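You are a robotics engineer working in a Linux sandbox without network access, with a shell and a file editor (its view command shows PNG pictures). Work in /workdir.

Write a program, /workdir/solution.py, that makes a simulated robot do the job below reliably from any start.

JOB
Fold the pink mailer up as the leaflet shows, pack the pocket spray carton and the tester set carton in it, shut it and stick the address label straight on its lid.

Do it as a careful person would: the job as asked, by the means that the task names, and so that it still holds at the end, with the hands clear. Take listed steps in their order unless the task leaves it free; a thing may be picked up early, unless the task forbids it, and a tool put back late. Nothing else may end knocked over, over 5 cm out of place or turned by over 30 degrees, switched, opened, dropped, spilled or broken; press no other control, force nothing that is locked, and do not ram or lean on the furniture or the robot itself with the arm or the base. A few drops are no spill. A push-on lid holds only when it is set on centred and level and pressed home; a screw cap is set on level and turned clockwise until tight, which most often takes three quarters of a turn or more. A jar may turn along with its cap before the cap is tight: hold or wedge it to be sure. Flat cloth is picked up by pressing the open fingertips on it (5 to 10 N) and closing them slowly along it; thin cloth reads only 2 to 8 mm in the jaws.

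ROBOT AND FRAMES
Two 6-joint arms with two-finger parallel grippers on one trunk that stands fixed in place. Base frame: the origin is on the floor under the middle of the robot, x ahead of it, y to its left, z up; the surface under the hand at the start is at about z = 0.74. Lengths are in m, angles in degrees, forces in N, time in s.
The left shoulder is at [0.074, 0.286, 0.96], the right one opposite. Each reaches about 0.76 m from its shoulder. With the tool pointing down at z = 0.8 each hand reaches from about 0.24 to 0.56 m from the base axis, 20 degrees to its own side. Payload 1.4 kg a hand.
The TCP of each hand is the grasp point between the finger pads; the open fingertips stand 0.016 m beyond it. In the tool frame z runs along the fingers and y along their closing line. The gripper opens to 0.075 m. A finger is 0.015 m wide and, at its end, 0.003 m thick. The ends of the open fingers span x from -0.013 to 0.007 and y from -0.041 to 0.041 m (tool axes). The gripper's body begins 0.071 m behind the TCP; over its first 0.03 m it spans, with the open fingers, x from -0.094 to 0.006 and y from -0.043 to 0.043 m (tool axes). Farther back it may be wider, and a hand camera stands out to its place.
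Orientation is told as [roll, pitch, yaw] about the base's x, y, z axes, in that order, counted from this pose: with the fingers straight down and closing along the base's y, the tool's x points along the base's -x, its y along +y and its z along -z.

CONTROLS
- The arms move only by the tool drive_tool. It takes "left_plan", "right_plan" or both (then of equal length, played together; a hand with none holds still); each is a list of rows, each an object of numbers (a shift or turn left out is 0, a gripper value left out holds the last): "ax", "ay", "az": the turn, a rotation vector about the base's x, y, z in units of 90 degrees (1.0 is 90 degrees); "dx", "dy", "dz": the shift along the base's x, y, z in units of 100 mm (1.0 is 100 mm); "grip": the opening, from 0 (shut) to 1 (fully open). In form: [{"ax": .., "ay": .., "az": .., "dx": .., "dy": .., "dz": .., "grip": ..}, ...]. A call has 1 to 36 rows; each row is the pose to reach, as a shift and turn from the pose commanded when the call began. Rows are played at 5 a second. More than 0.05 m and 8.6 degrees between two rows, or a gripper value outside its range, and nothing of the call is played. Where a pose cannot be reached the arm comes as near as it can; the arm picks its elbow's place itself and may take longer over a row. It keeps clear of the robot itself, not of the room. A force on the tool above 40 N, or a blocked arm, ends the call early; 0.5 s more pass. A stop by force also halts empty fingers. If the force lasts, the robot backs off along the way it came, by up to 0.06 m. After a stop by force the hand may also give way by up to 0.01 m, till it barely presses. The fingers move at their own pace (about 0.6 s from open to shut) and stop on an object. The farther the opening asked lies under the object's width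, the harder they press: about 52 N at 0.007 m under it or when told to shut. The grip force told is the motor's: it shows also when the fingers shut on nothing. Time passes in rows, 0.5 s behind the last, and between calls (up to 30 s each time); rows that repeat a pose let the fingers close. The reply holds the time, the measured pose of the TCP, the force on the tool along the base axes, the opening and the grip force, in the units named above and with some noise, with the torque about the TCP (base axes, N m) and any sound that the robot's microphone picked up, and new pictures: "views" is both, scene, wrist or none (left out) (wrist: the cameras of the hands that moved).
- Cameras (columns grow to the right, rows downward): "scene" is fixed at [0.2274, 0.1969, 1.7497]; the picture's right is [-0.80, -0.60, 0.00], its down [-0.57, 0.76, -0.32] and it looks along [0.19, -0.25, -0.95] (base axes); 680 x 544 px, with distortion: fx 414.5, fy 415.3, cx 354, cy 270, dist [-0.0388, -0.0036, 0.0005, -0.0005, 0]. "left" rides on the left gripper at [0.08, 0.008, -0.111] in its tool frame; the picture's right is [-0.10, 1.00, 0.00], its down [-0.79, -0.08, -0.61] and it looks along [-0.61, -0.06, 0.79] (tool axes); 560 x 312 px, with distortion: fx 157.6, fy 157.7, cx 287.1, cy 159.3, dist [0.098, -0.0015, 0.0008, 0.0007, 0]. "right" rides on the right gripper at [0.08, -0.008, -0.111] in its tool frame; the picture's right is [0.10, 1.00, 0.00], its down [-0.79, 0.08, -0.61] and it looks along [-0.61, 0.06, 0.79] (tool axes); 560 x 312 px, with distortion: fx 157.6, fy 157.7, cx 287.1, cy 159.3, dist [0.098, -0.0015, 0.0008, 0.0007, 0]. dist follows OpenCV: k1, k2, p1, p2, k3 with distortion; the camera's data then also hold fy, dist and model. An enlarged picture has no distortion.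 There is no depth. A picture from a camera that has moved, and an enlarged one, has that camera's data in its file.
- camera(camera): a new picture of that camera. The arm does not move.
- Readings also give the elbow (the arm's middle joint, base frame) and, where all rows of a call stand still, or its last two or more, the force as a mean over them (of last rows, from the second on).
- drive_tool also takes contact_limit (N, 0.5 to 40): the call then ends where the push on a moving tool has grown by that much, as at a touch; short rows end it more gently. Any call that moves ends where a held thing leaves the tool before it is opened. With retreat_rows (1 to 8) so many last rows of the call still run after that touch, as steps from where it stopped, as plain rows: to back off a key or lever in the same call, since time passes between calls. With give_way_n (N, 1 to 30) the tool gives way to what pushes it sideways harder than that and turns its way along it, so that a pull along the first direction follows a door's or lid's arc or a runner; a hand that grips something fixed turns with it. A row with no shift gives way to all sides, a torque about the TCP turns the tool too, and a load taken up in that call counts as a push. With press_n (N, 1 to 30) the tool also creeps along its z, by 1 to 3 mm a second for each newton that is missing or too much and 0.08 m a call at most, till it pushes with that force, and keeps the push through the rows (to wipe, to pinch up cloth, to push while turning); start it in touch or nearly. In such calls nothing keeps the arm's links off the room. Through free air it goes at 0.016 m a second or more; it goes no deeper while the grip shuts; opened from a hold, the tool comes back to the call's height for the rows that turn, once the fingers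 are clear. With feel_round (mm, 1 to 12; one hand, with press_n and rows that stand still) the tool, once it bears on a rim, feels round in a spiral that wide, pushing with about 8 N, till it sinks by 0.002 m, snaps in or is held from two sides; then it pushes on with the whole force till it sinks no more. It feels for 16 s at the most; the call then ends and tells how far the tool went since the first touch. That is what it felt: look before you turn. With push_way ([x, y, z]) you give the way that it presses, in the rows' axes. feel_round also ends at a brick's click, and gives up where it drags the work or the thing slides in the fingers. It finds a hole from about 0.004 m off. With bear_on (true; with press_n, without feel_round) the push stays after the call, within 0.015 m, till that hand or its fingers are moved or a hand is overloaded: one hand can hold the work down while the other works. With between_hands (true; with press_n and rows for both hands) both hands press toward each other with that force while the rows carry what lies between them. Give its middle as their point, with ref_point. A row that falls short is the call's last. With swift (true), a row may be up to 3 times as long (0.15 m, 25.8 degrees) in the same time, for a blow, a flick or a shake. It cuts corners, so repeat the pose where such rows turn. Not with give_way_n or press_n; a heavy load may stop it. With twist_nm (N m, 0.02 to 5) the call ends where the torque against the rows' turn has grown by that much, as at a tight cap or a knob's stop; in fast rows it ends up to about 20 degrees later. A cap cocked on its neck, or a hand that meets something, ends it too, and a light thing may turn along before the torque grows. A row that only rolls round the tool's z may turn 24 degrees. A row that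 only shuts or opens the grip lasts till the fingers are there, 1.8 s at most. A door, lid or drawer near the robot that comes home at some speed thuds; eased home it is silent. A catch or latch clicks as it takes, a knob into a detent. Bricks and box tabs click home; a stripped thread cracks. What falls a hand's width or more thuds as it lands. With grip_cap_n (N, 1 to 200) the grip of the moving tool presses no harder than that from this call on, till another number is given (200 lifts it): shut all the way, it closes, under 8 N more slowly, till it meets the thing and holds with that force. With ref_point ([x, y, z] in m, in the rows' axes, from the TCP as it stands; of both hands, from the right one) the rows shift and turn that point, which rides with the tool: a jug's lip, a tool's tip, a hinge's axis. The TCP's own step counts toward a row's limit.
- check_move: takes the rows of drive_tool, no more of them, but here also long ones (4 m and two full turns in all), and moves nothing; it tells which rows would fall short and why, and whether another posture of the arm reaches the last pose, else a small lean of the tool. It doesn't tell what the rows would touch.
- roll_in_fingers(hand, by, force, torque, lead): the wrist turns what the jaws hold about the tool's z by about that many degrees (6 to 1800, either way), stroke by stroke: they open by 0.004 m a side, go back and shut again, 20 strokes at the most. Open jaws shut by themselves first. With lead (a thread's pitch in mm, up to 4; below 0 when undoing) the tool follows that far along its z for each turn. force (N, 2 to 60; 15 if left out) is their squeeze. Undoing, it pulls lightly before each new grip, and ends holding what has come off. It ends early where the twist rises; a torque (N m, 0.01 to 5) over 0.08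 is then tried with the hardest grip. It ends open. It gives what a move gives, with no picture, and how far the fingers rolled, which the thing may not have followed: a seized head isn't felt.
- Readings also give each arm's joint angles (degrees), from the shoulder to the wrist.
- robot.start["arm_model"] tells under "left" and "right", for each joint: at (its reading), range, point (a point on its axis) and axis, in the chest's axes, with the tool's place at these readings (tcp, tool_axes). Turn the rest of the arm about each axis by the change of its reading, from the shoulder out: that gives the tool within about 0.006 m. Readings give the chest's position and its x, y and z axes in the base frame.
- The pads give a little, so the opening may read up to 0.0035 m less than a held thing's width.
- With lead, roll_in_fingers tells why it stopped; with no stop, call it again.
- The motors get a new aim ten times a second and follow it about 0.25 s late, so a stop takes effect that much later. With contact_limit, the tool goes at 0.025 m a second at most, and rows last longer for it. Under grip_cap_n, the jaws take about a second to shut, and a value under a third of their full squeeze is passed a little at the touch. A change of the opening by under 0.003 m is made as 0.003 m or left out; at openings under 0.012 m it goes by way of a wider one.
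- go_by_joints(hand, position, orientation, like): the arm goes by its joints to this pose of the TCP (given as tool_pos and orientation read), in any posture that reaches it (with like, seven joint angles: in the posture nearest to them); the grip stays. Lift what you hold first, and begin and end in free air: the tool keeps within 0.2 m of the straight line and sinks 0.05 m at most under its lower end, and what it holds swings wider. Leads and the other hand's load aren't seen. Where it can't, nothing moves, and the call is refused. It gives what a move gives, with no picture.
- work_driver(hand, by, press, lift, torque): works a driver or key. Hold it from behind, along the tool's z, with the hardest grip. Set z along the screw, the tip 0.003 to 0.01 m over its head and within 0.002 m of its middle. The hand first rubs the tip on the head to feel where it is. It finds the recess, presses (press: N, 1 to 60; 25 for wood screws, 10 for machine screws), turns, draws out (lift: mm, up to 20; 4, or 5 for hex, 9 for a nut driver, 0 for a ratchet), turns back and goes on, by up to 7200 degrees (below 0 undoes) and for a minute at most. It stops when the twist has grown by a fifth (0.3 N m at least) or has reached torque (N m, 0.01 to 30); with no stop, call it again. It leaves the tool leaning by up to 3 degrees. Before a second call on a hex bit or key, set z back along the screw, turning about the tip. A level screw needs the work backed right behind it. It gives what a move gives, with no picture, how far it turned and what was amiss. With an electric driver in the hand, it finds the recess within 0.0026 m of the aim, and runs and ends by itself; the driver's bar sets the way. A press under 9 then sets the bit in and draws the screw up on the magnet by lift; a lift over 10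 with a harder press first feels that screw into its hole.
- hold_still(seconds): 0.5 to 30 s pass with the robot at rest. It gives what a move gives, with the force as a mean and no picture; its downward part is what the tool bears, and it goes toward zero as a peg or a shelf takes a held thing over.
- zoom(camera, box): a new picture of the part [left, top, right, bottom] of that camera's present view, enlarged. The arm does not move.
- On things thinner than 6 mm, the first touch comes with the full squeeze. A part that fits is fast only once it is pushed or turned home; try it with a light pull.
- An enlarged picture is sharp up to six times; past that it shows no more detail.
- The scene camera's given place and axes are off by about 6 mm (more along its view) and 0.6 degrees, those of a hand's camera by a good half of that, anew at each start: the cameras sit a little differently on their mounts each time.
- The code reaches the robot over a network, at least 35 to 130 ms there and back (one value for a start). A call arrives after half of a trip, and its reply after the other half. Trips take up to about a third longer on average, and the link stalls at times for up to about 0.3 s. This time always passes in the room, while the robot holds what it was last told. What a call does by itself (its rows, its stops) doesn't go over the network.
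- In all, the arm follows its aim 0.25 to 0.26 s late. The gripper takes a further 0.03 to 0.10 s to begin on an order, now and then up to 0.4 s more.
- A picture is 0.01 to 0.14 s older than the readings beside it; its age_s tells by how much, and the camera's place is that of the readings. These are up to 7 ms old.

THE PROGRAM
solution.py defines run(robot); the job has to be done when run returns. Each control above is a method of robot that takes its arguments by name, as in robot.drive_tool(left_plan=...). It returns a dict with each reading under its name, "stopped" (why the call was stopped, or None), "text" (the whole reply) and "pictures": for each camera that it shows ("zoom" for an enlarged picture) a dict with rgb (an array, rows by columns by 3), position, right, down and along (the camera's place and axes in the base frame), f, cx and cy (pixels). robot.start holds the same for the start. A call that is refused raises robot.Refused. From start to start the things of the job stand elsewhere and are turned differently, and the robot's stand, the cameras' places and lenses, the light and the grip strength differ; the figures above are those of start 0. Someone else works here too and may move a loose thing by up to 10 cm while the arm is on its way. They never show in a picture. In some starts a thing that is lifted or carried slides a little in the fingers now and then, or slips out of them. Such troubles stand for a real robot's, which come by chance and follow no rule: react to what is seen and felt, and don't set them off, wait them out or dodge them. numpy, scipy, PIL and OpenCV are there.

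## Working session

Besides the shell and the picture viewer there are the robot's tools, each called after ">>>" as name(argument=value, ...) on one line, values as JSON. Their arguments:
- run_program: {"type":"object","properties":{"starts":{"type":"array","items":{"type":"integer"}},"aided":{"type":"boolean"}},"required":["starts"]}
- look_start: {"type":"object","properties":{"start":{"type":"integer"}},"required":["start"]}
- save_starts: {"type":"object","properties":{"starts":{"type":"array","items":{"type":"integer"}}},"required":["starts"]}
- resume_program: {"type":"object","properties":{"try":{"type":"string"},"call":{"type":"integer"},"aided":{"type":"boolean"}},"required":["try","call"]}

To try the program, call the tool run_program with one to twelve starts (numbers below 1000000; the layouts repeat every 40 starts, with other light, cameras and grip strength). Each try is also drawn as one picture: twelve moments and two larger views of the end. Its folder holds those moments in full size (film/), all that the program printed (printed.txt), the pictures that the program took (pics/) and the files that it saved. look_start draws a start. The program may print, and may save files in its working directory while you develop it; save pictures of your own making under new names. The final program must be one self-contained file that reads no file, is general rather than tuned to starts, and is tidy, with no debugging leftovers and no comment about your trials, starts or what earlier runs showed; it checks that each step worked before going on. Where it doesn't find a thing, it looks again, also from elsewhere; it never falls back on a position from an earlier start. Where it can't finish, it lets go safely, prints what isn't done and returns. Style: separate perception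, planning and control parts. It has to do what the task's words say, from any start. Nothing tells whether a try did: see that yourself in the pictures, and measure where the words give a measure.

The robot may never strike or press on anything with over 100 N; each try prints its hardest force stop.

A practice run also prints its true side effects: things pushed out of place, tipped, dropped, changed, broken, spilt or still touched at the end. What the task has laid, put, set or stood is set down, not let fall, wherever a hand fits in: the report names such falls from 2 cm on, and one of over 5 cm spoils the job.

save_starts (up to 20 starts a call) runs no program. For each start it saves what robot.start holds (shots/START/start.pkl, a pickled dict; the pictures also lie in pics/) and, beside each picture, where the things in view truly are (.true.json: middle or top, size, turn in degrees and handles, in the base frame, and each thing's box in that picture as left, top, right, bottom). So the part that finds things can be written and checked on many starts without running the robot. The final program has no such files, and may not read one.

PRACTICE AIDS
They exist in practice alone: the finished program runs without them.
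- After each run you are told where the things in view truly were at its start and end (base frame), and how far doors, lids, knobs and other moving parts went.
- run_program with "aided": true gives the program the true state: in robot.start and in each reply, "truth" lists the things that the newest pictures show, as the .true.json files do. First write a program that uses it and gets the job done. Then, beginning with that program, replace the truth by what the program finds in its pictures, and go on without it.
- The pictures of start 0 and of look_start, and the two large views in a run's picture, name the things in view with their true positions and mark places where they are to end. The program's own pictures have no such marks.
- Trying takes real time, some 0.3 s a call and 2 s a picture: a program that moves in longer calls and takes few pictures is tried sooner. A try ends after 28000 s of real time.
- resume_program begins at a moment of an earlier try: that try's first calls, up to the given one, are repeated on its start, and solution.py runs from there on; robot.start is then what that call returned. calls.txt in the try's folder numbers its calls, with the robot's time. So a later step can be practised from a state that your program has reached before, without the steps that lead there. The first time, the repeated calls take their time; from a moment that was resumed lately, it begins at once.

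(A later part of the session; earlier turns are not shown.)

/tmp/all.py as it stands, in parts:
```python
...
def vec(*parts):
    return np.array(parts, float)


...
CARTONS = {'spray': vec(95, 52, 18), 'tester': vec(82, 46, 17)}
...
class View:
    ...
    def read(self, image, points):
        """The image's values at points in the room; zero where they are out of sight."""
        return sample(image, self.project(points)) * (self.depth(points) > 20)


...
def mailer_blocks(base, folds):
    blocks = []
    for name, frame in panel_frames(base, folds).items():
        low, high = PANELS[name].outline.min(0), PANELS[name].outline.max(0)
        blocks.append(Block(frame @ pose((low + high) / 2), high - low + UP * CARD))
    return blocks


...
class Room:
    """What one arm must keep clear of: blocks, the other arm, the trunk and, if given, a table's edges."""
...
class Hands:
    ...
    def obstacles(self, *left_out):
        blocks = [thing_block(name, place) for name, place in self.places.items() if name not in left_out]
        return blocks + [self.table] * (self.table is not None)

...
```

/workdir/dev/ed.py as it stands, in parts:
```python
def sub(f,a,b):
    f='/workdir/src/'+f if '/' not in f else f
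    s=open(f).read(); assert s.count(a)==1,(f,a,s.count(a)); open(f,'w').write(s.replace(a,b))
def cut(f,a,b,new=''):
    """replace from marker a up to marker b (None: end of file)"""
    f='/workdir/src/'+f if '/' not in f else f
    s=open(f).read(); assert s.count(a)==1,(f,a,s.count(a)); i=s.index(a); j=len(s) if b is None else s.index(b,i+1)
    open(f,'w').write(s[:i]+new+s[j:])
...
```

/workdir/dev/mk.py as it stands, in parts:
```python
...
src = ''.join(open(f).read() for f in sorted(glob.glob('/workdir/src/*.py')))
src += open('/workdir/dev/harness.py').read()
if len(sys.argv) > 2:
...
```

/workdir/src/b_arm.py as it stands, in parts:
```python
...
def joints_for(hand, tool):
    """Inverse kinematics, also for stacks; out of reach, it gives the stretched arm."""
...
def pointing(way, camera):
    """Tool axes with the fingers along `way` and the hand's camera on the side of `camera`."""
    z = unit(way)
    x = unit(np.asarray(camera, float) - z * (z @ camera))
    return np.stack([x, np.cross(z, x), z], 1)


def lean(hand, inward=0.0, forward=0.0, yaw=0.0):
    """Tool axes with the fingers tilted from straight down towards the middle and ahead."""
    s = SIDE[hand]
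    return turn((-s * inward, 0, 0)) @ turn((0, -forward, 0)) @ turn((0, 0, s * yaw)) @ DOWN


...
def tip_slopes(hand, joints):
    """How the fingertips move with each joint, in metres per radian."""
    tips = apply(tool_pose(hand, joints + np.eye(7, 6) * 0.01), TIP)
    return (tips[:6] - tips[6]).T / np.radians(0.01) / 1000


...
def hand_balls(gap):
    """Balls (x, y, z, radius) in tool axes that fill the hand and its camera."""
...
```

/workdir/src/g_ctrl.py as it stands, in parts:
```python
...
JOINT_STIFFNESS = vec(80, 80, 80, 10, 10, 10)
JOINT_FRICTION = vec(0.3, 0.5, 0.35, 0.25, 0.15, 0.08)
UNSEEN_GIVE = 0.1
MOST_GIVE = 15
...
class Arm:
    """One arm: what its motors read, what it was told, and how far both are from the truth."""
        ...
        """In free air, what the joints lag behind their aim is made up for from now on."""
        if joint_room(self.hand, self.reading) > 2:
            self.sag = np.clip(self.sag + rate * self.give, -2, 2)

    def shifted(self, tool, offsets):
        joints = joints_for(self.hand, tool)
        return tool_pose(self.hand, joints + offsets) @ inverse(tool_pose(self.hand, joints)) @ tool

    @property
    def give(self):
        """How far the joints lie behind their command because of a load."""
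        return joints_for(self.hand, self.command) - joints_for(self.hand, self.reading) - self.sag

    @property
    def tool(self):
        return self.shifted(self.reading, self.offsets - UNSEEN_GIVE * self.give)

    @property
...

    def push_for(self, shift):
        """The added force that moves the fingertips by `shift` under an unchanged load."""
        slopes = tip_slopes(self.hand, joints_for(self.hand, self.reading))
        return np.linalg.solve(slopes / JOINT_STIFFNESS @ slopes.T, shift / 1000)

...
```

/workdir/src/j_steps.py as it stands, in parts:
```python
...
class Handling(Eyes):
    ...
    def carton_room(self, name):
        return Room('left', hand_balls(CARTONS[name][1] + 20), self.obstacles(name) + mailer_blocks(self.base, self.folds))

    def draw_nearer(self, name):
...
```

```bash
cd /workdir && cat src/f_moves.py
```

```text
# ============================================================== planning: the folds
# These ways are lists of stops in the mailer's axes.

LID_LEFT, LID_AWAY = 0.0, -90.0
LANDING = 14
STEADYING = UP * -5
UPRIGHT = {'front': 89, 'back': 89}
EAR_BEND = {'front': 138, 'back': 144}
TUCKED_IN = 58
GRIPS = {'front': (45, 38, 40), 'lid': (50, 80, 40), 'tuck': (38, 10, 30)}


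class Hinge:
    """A place on a crease, from which points are named by radius and angle."""

    def __init__(self, name, station=0.0, folds=UPRIGHT):
        panel = PANELS[name]
        frame = panel_frames(np.eye(4), folds)[panel.parent]
        self.origin = apply(frame, panel.pivot + abs(panel.axis) * station)
        self.up = frame[:3, 2]
        self.out = frame[:3, :3] @ np.cross(UP, panel.axis)

    def ray(self, angle):
        return self.out * cosd(angle) + self.up * sind(angle)

    def at(self, radius, angle, behind=0.0):
        """The point on the flap when folded to `angle`, or so far off its outer face."""
        return self.origin + radius * self.ray(angle) + behind * self.ray(angle - 90)

    def press(self, radius, angle, rotation, moment=0.0, behind=4.0, **more):
        """Shut fingertips that push the flap to `angle` against its crease's moment (N mm)."""
        return touch(self.at(radius, angle, behind), rotation,
                     push=self.ray(angle + 90) * moment / radius, **{'speed': 70, **more})


def stance(hand, inward=0.0, forward=0.0, yaw=0.0, facing=LID_AWAY):
    """A lean of the tool in the axes of a mailer that faces a given way."""
    return turn((0, 0, -facing)) @ lean(hand, inward, forward, yaw)


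def touch(point, rotation, gap=0.0, across=0.0, **more):
    return Stop(tip_at(point, rotation, across), gap, **more)


def press_on(point, rotation, force):
    """Come down gently on a point and push."""
    down = touch(point, rotation, speed=LANDING)
    return [down.moved(UP * 14), down, down.but(push=UP * -force)]


def steepening(base):
    """While the lid points to the left, a hold near the robot has to lean less, to keep off the trunk."""
    for_shoulder = np.interp(np.linalg.norm((base[:3, 3] - SHOULDER)[:2]), (410, 500), (25, 0))
    for_stand = np.interp(apply(base, (-45, -HALF_V, 0))[0], (320, 355), (20, 0))
    return max(for_shoulder, for_stand) * (base[0, 0] > 0.7)


def pinch_way(hand, place, folds, steeper=0.0):
    """Take the front wall, the lid or the tuck flap where it stands, and hold its wall upright."""
    station, radius, inward = GRIPS[place]
    upright = {'front': 90, 'back': 90, 'lid': folds.get('lid', 0) * (place == 'lid')}

    def grip(state, gap, forward=0, **more):
        point = Hinge(place, -SIDE[hand] * station, state).at(radius, state.get(place, 0))
        leaning = turn((state.get('lid', 0) * (state is upright), 0, 0))
        return touch(point, leaning @ stance(hand, inward - steeper, forward, -90), gap, **more)

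    gap, height = {'front': (40, 45), 'lid': (72, 90), 'tuck': (60, 60)}[place]
    overhang = vec(0, cosd(folds['back'] + folds.get('lid', 0)) * 37, 0) * (place == 'lid')
    return [grip(folds, gap, 8 * (place != 'front')).moved(overhang + UP * height),
            grip(folds, gap, speed=80).moved(overhang), grip(upright, 30, speed=60), grip(upright, 0, rest=0.4)]


def holding_way(hand, place, folds):
    way = pinch_way(hand, place, folds)
    return way + [way[-1].but(push=STEADYING)]


def prise_way():
    """The stops that loosen the tuck flap and end on the table, that pinch it, and that swing the lid up.

    A finger's pad lifts the edge by friction, so far that it no longer lies flat and a fingertip fits under it."""
    hinge, edge = Hinge('back'), TUCK_END - HALF_V

    def pad(radius, angle, inward, outward=0.0, onward=0.0, gap=40, **more):
        return touch(hinge.at(radius, angle), stance('left', inward, facing=LID_LEFT), gap, gap / 2,
                     push=hinge.ray(angle) * outward + hinge.ray(angle + 90) * onward, **{'speed': 70, **more})

    outside, bite = pad(edge + 9, 0, 8, speed=LANDING), edge - 25
    loosen = [outside.moved(UP * 14), outside, pad(edge + 9, 0, 8, 0, -7), pad(edge, 0, 8, -11, -7, speed=20),
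              pad(edge, 0, 8, -7), pad(edge, 6, 6, -6, 1), pad(edge, 14, 2, -6, 1),
              pad(edge, 28, -8, -6, 1, rest=1.2), pad(edge, 12, 4, -3), pad(edge + 14, 5, 20),
              pad(edge + 14, 3, 47), pad(edge + 12, 0.3, 47, 0, -2, speed=LANDING, rest=0.4)]
    pinch = [pad(edge + 12, 0.3, 47), pad(edge - 10, 0.3, 47, speed=30), pad(edge - 12, 6, 56, -1, speed=40),
             pad(edge - 14, 15, 62, -1, 1), pad(bite, 16, 68), pad(bite, 18, 68, gap=0, rest=0.6)]
    return loosen, pinch, [
        *(pad(bite, angle, 94 - angle, 2.5, 0.6, 0, speed=80) for angle in (26, 37, 48)),
        pad(bite, 60, 36, 2.5, 0.6, 0, speed=80, rest=2), pad(bite, 42, 50, gap=0, speed=100),
        pad(bite, 24, 66, gap=0, speed=100), pad(bite, 18, 66, rest=0.4), pad(edge + 25, 15, 66, speed=100)]


def back_wall_way():
    """Slip under the raised lid and bend the back wall well beyond upright."""
    hinge = Hinge('back')

    def tip(radius, angle, inward, moment=140, **more):
        return hinge.press(radius, angle, stance('left', inward, facing=LID_LEFT), moment, **more)

    rise = [tip(*spot, speed=100) for spot in (
        (240, 12, 52, 0), (232, 5, 48, 0), (198, 5, 48, 0), (180, 20, 56), (160, 34, 64), (125, 48, 68),
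        (85, 62, 66), (52, 76, 58), (46, 90, 55))]
    return [*rise, *(tip(46, angle, 50, speed=40) for angle in (100, 110, 120, 130)),
            tip(46, 140, 45, 200, speed=40), tip(46, 148, 43, 280, speed=40, rest=10), tip(46, 135, 45, 130),
            tip(46, 120, 50, 60), tip(46, 100, 50, 0), tip(46, 70, 50, 0), tip(80, 45, 50, 0)]


def hold_down_way(hand, steeper=0.0, v=15):
    """Press on the base while the other hand bends a wall."""
    if hand == 'right':
        return press_on(vec(0, -30, CARD + 1), stance(hand, 40, facing=LID_LEFT), 18)
    return press_on(vec(-15, v, CARD + 1), stance(hand, -3 - v / 4.5, 42 - steeper * 0.6, facing=LID_LEFT), 18)


def step_back_way(steeper):
    """The left hand's fingers move towards the back wall, to give the front wall room."""
    above, down, _ = hold_down_way('left', steeper)
    return [down, above.but(speed=40), *hold_down_way('left', steeper, 36)]


def tilt_way(folds, steeper):
    """Lean the pinched lid back, so that the front wall's edge rises."""
    hinge, held = Hinge('back'), pinch_way('left', 'lid', folds, steeper)[-1]
    return [held.placed(about(hinge.origin, (to - 90, 0, 0))).but(push=hinge.ray(to) * -3, rest=0, speed=60)
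            for to in np.linspace(90, folds['back'] - 36, 5)]


def front_wall_way():
    """The stops that slip the fingertips under the lifted front wall, that raise it and that bend it over."""
    hinge = Hinge('front', 22)

    def tip(radius, angle, inward=50, moment=150, **more):
        return hinge.press(radius, angle, stance('right', inward, facing=LID_LEFT), moment,
                           **{'speed': 40, **more})

    under = [tip(radius, 0, 40, 0, behind=-height) for radius, height in ((92, 24), (72, 3), (44, 3))]
    rise = [tip(44, 15, 42, 60), tip(45, 30, 46, 100), *(tip(45, angle) for angle in range(45, 106, 15)),
            tip(45, 80, 50, 50), tip(45, 55, 50, 0)]
    return under, rise, [tip(45, 75, 50, 70), *(tip(45, angle) for angle in range(90, 136, 15)),
                         tip(46, 154, 44, 300, rest=3), tip(47, 130, 45, 80), tip(48, 154, 42, 360, rest=12),
                         tip(46, 135, 45, 100), tip(45, 120, 50, 50), tip(45, 100, 50, 0), tip(45, 70, 50, 0),
                         tip(90, 55, 50, 0, speed=100)]


def ear_way(hand, wall):
    """Push an ear round and far beyond its place, so that it springs back to just there."""
    back = wall == 'back'
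    hinge = Hinge(f'{wall} ear{MARK[hand]}', (HALF_V + 26) * (1 if back else -1))

    def tip(angle, moment=45, radius=34 if back else 36, behind=5, **more):
        part = np.clip(angle / 130, 0, 1)
        rotation = stance(hand, 45 + 17 * part, 27 * part if back else 12 - 5 * part)
        return hinge.press(radius, angle, rotation, moment, behind, **more).moved(UP * -8 * part)

    start = tip(0, 0, 36, 22 if back else 36)
    return [start.moved(UP * 45), start, tip(0, 0), *map(tip, range(15, 121, 15)),
            tip(EAR_BEND[wall], rest=8), *(tip(angle, 0) for angle in (120, 100, 80, 60)),
            tip(40, 0, 50).moved(UP * 40)]


def scoop_way(hand):
    """The fingertips go under the lifted side flap. Gives stops and the mailer's lift at each."""
    hinge = Hinge('outer' + MARK[hand], -13)
    lifts = [100, 100, *range(94, 3, -10)]
    reaches = [145, *np.interp(lifts[1:], (4, 44, 100), (67, 90, 103))]
    heights = np.interp(lifts, (4, 54, 74, 100), (64, 74, 72, 48))
    return [touch(hinge.origin + hinge.out * reach + UP * height, stance(hand, 55, 19 - lift / 8), speed=70)
            for reach, height, lift in zip(reaches, heights, lifts)], lifts


def roll_way(hand, curled=False):
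    """Raise the outer wall and roll the inner wall over the ears; the last stop squeezes both together."""
    hinge = Hinge('outer' + MARK[hand], -13)

    def inner(inside, height, inward, gap, push=(0, 0), speed=40, **more):
        return touch(hinge.origin - hinge.out * inside + UP * height, stance(hand, inward, 28), gap,
                     -SIDE[hand] * gap / 2, push=UP * push[1] - hinge.out * push[0], speed=speed, **more)

    def raising(radius, angle, gap, moment=120):
        return hinge.press(radius, angle, stance(hand, 55 - angle / 10, 14 + angle / 7), moment,
                           gap=gap, across=-SIDE[hand] * gap / 2)

    if curled:
        lead = [hinge.press(radius, angle, stance(hand, inward, 28), moment, gap=gap, across=SIDE[hand] * gap / 2)
                for radius, angle, inward, moment, gap in ((95, 28, 60, 0, 75), (42, 28, 60, 0, 75),
                                                           (42, 60, 56, 60, 75), (42, 90, 45, 120, 66))]
    else:
        lead = [raising(91, 55, 15), raising(91, 66, 35), raising(91, 78, 50), raising(91, 90, 50),
                inner(12, 93, 45, 50, (2, -0.5), 70), inner(28, 84, 35, 52, (1.5, -1.5), 50)]
    return lead + [inner(38, 66, 22, 54, (1, -2.5), rest=0.4), inner(36, 48, 15, 48, (0, -2.5), rest=0.4),
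                   inner(30, 33, 8, 38, (0, -2), rest=0.4), inner(24, 24, 0, 29, (0, -1), rest=0.4),
                   inner(14, 22, 0, 18, speed=20, rest=0.4), inner(3, 22, 0, 0, speed=60, rest=1)]


def rim_way(hand, v, force):
    """Press on the top of the double wall on this hand's side."""
    return press_on(vec(-SIDE[hand] * (HALF_U - 5), v, WALL + CARD), stance(hand, 12, 22, 50), force)


def click_way(hand):
    """Drive the double wall's tab home."""
    way = rim_way(hand, -3, 17)
    return way + [way[1], way[0].moved(UP * 20, speed=100)]


def wing_way(hand):
    hinge = Hinge('wing' + MARK[hand], LID_V + 60)

    def tip(angle, moment=70, radius=38, behind=5, **more):
        rotation = stance(hand, 60, 35 * np.clip(angle / 130, 0, 1))
        return hinge.press(radius, angle, rotation, moment, behind, **more)

    return [tip(0, 0, 75, 32), tip(0, 0, 38, 32), tip(0, 0), *map(tip, range(15, 151, 15)),
            tip(162, rest=8), *(tip(angle, 0) for angle in (140, 115, 90, 65)), tip(45, 0, 70)]


def anchor_way(hand):
    """Keep the tray from sliding while the other hand bends the tuck flap."""
    above, *down = rim_way(hand, -28, 9)
    return [above.moved(UP * 20), above, *down]


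def side_anchor_way(hand):
    """The same from so far aside that the lid can swing past."""
    above, *down = press_on(vec(-SIDE[hand] * (HALF_U - 7), -20, WALL + CARD), stance(hand, 45, 10), 9)
    return [above.moved((-SIDE[hand] * 25, 0, 15)), above, *down]


def tuck_way(hand):
    """Turn the pinched tuck flap about its crease, then let go of it."""
    held = pinch_way(hand, 'tuck', UPRIGHT)[-1]

    def flap(angle):
        lid = -max(0, angle - 50) / 2
        return panel_frames(np.eye(4), {'back': 90, 'lid': lid, 'tuck': angle})['tuck']

    def turned(angle, **more):
        return held.placed(flap(angle) @ inverse(flap(0))).but(**{'push': vec(0, 1.5, -1), 'rest': 0, **more})

    free = turned(50, gap=36, push=(0, 0, 0), rest=0.6)
    return [*map(turned, range(0, 81, 10)), turned(88, rest=6), turned(70), turned(50), free,
            free.moved(free.tool[:3, 2] * -60)]


class LidWays:
    """The ways of a hand whose fingers stand astride the crease between the lid and its tuck flap."""

    def __init__(self, hand, folds):
        self.hand, self.ajar, self.slack = hand, folds.get('lid', 0), folds['tuck']
        self.station = -SIDE[hand] * 3
        self.lid = Hinge('lid', self.station)

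    def axes(self, forward):
        return turn((forward, 0, 0)) @ stance(self.hand, 26, 0, -90)

    def straddle(self, lid, tuck, radius, lead, force=0.0, spare=0.0, behind=2.5, **more):
        """One finger on the tuck flap, pushing it towards the lid's crease, and the other over the lid."""
        lid += self.ajar * (1 - lid / 66)
        point = Hinge('tuck', self.station, {**UPRIGHT, 'lid': lid}).at(radius, tuck, behind)
        forward, inwards = min(lid - lead, 36), unit(self.lid.origin - point)
        gap = min(((point - self.lid.origin) @ self.lid.ray(lid + 90) - 1) / cosd(lid - forward) + spare, 68)
        push = inwards * force + np.cross(inwards, (1, 0, 0)) * np.clip((lid - self.ajar) / 11, -1.2, 2.4)
        return touch(point, self.axes(forward), gap, -SIDE[self.hand] * gap / 2, push=push, **{'speed': 20, **more})

    def press(self, lid, gap, forward, force, **more):
        return touch(self.lid.at(70, lid, 1.5), self.axes(forward), gap, SIDE[self.hand] * gap / 2,
                     push=UP * -force, **{'speed': 30, **more})

    def bend(self):
        """Come down on the tuck flap and bend it, with the lid leaning forward so that the mailer does not tip."""
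        at, slack = self.straddle, self.slack
        start = at(0, slack, 41, -6, spare=60, behind=22)
        return [start.moved(UP * 15), start, at(0, slack, 41, -6, spare=60, behind=5, speed=40),
                at(10, slack + 6, 41, 6, 0.3, 30), at(14, slack + 18, 41, 14, 1.5, 24),
                at(15, max(78, slack + 24), 42, 18, 3.1, 16)]

    def swing(self):
        """Bend the flap as far as the wings let it, and turn it with the lid until it is behind the front wall.

        The two form a wedge that creeps out of the jaws, so these keep closing gently while they turn."""
        at = self.straddle
        return [at(16, 95, 42, 22, 3.7, 10), at(18, 108, 42, 26, 3.8, 5, rest=0.4),
                at(20, 116, 41, 26, 2.8, speed=12).but(gap=34),
                *(at(lid, 116, 43 - lid / 9, 24, 2.6 - lid / 50, speed=30).but(gap=16) for lid in (29, 38, 46, 54, 62))]

    def land(self):
        """Come down on a lid whose flap is behind the front wall already."""
        return [self.press(self.ajar, 52, 0, 0).moved(UP * 40), self.press(self.ajar, 52, 0, 1)]

    def home(self):
        shut = self.press(90, 56, 0, 0)
        rolling = [self.press(71, 30, 20, 3), self.press(76, 38, 5, 4)] if self.ajar < TUCKED_IN else []
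        return rolling + [self.press(84, 52, 0, 5), shut.but(push=UP * -10, rest=8), shut,
                          shut.moved(UP * 70, speed=100)]

    def reopen(self):
        """Get under the tuck flap and bend the lid back so far that it springs upright."""
        def tip(angle, radius=122, moment=0, **more):
            return touch(self.lid.at(radius, angle), self.axes(50),
                         push=self.lid.ray(angle - 90) * moment / radius, **{'speed': 70, **more})

        under = min(self.ajar + 27, 82)
        return [tip(under, 165).moved(UP * 50), tip(under, 165), tip(under),
                *(tip(angle, moment=120) for angle in np.linspace(under - 12, -20, 7)), tip(-28, moment=120, rest=4),
                *map(tip, (-10, 10, 30, 50)), tip(55, 170)]


# ============================================================== planning: the cartons

GRIP_DEPTH = 10.0
RESTING_HEIGHT = {'spray': CARD, 'tester': CARD + CARTONS['spray'][2]}


def carton_balls(name, held):
    """Balls in tool axes that fill a carton in the hand."""
    spots = [CARTONS[name] * (a, b, 1) / 2 - vec(a, b, 0) * 12 for a in (-1, 0, 1) for b in (-1, 1)]
    return np.c_[apply(inverse(held), spots), [14] * len(spots)]


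def packed_place(name, base):
    """Where a carton is let go: on the floor or on the first one, tilted so that the wrist clears the lid."""
    return base @ pose((0, 12, RESTING_HEIGHT[name] + 8), turn((17, 0, 0)))


def setting_way(goal, held, height):
    low = Stop(goal @ held, 0, speed=40)
    return [low.moved(goal[:3, 2] * height), low]


def in_tray(name, place, base):
    corners = apply(inverse(base) @ place, SHAPES[name].faces['top'].outline)
    return (abs(corners[:, :2]) < (HALF_U, HALF_V + 4)).all()


def plan_carry(room, name, start, goal):
    """How much room the best grip leaves, the tool in the carton's axes, and the goal either way round."""
    options = []
    for spin in (0, 180):
        for tilt in (0, 12, 24, 36):
            held = tip_at(UP * (CARTONS[name][2] - GRIP_DEPTH), turn((0, 0, spin)) @ lean('left', 0, tilt))
            for end in (goal, goal @ flat_shift((0, 0, 180))):
                tools = np.array([start @ held, end @ held])
                clearances = room.clearances(tools)
                ease = min(joint_room(room.hand, np.vstack([tools, pose(UP * 50) @ tools])).min() - 4,
                           clearances[0].min(), clearances[:, -1].min() - 15)
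                options.append((min(ease, 12) - abs(tilt - 12) / 12, held, end))
    return max(options, key=lambda option: option[0])


# ============================================================== planning: the label

BITE = 16.0
HOVER = 16.0
LABEL_SPOT = pose((20, 2, WALL + CARD))
FAR_EDGE = vec(0, LABEL[1] / 2, 0)
LABEL_HOVERING = pose(UP * HOVER) @ LABEL_SPOT @ about(FAR_EDGE, (-52, 0, 0))


class LabelGrip:
    """A pinch on the label's free end by fingers that come `askew`; ways are in the label's axes."""

    LAYING_SLOPE = 48

    def __init__(self, slope, askew, flip):
        self.slope, self.askew, self.flip = slope, askew, flip
        z = vec(sind(askew), cosd(askew), 0)
        x = np.cross(UP, z) * flip
        self.axes = np.stack([x, np.cross(z, x), z], 1)

    def at(self, v, w, slope, gap=0.0, **more):
        """The stop with the lower fingertip at this place and the label's end bent up by `slope`."""
        return touch(vec(0, v, w), turn((-slope, 0, 0)) @ self.axes, gap, -self.flip * gap / 2,
                     **{'speed': 30, **more})

    def take_way(self):
        """Come up under the free end and shut the jaws while it bends up; then peel it off."""
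        slope = self.slope
        end, gap = 14 * cosd(slope) - LABEL[1] / 2, min(25 / cosd(slope), FULL_GAP)
        depth = min(17, gap * cosd(slope) - 5)
        clear = self.at(end - 15, -depth, slope, gap)
        return [clear.moved(UP * 45), clear, self.at(end + 3, -depth, slope, gap), self.at(end + 5, -3, slope, 26),
                self.at(end + 9, 4, slope, 12, speed=15), self.at(end + 14, 10, slope, speed=10, rest=0.8),
                *(self.at(v, w, slope) for v, w in ((-15, 25), (-8, 50), (0, 85)))]

    def label_balls(self):
        """Balls in tool axes that fill the label in the jaws."""
        spots = [(u, v, 0) for u in (-20, 0, 20) for v in (0, 20, 40, 58)]
        return np.c_[apply(inverse(self.at(0, 0, 0).tool), spots), [16] * len(spots)]

    def lay_way(self):
        """Set the far edge down and lower the rest about it; then peel the lower finger off the glue.

        Meanwhile the upper finger holds the label on the lid."""
        free = LABEL[1] - BITE
        end = LABEL[1] / 2 - free

        def hinged(angle, lift=0):
            return self.at(LABEL[1] / 2 - free * cosd(angle), free * sind(angle) + lift, self.LAYING_SLOPE)

        def holding(gap, force, w=0, **more):
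            return touch(vec(0, end + 23, w), turn((-96, 0, 0)) @ self.axes, gap, self.flip * gap / 2,
                         push=UP * -force, **{'speed': 15, **more})

        return [hinged(50, 35), hinged(50, HOVER), hinged(50, 3).but(rest=0.4), *map(hinged, (40, 25, 10)),
                hinged(4).but(rest=0.6), self.at(end + 1, 4, self.LAYING_SLOPE, 24, speed=8, rest=0.4),
                self.at(end - 4, 5, 72, 26), holding(30, 0, 2),
                holding(30, 7, rest=0.4), holding(56, 7, speed=8, rest=0.6), holding(56, 0),
                holding(56, 0, 40, speed=60)]


def smooth_way():
    """Press the laid label down spot by spot, from its far end on."""
    way = []
    for v in (32, 16, 0, -16, -32):
        above, down, pressed = press_on(vec(0, v, 1), stance('right', 0, 15), 7)
        way += [stop.but(gap=34) for stop in (above, down, pressed.but(rest=0.6), down, above.but(speed=60))]
    return way


def on_lid(label):
    """Whether a label at this pose in the mailer's axes lies straight and wholly on the lid."""
    corners = apply(label, SHAPES['label'].faces['top'].outline)
    return abs(wrap(yaw_of(label), 180)) < 6 and (abs(corners[:, :2]) < (WING_U, HALF_V + 3)).all()
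```

```bash
cd /workdir && grep -n -A8 "def pointing" src/*.py; cat dev/ed.py; grep -n "pointing" dev/*.py | head
```

```text
src/b_arm.py:63:def pointing(way, camera):
src/b_arm.py-64-    """Tool axes with the fingers along `way` and the hand's camera on the side of `camera`."""
src/b_arm.py-65-    z = unit(way)
src/b_arm.py-66-    x = unit(np.asarray(camera, float) - z * (z @ camera))
src/b_arm.py-67-    return np.stack([x, np.cross(z, x), z], 1)
src/b_arm.py-68-
src/b_arm.py-69-
src/b_arm.py-70-def lean(hand, inward=0.0, forward=0.0, yaw=0.0):
src/b_arm.py-71-    """Tool axes with the fingers tilted from straight down towards the middle and ahead."""
def sub(f,a,b):
    f='/workdir/src/'+f if '/' not in f else f
    s=open(f).read(); assert s.count(a)==1,(f,a,s.count(a)); open(f,'w').write(s.replace(a,b))
def cut(f,a,b,new=''):
    """replace from marker a up to marker b (None: end of file)"""
    f='/workdir/src/'+f if '/' not in f else f
    s=open(f).read(); assert s.count(a)==1,(f,a,s.count(a)); i=s.index(a); j=len(s) if b is None else s.index(b,i+1)
    open(f,'w').write(s[:i]+new+s[j:])
def add(f,new): open('/workdir/src/'+f,'a').write(new)
```

```bash
cd /workdir && python - <<'E'
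exec(open('/workdir/dev/ed.py').read())
cut('b_arm.py','def pointing(way, camera):','def lean(hand')
cut('g_ctrl.py','''    @property
    def load(self):''','    def push_for(self')
sub('g_ctrl.py','JOINT_FRICTION = vec(0.3, 0.5, 0.35, 0.25, 0.15, 0.08)\n','')
sub('j_steps.py','''        return Room('left', hand_balls(CARTONS[name][1] + 20), self.obstacles(name) + mailer_blocks(self.base, self.folds))
''','''        blocks = self.obstacles(name) + mailer_blocks(self.base, self.folds)
        return Room('left', hand_balls(CARTONS[name][1] + 20), blocks)
''')
open('/workdir/dev/harness.py','a').write('''
def _load(self):
    FR = vec(0.3, 0.5, 0.35, 0.25, 0.15, 0.08)
    torques = JOINT_STIFFNESS * np.radians(self.give)
    slopes = tip_slopes(self.hand, joints_for(self.hand, self.reading)) / FR
    return np.linalg.lstsq(slopes.T, torques / FR, rcond=None)[0]
Arm.load = property(_load)
''')
E
cat dev/x1.py; cat dev/lg.py; python dev/mk.py dev/x1.py; ls runs | tail -12
```

```text
def run(robot):
    job = begin(robot); watch(job); phases(job); snap(job, size=110)
    if 'address label' in SEEN: log(str(SEEN['address label']))
import sys,re
def show(run, lines=None):
    L=open(f'/workdir/runs/{run}/log.txt').read().split('\n'); o=''
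    for l in L:
        l=re.sub(r"(check\(row \d+: [^(]*?(\([^)]*?)? ?){2,}(?=[!A-Zlrm]|$)",lambda m:m.group(0)[:45]+'.. ',l)
        l=re.sub(r"(!\((left|right) hand short.*?\) ){2,}",lambda m:m.group(0)[:70]+'.. ',l)
        o+= l[:int(sys.argv[2]) if len(sys.argv)>2 else 260]+(' ' if not l.startswith('[') else '\n') if not l.startswith('FAIL') else l[:330]+'\n'
    print(o)
show(sys.argv[1])
177_start46
177_start50
177_start60
177_start61
177_start65
178_start60
179_start61
180_start50
180_start61
181_start61
182_start50
182_start61
```

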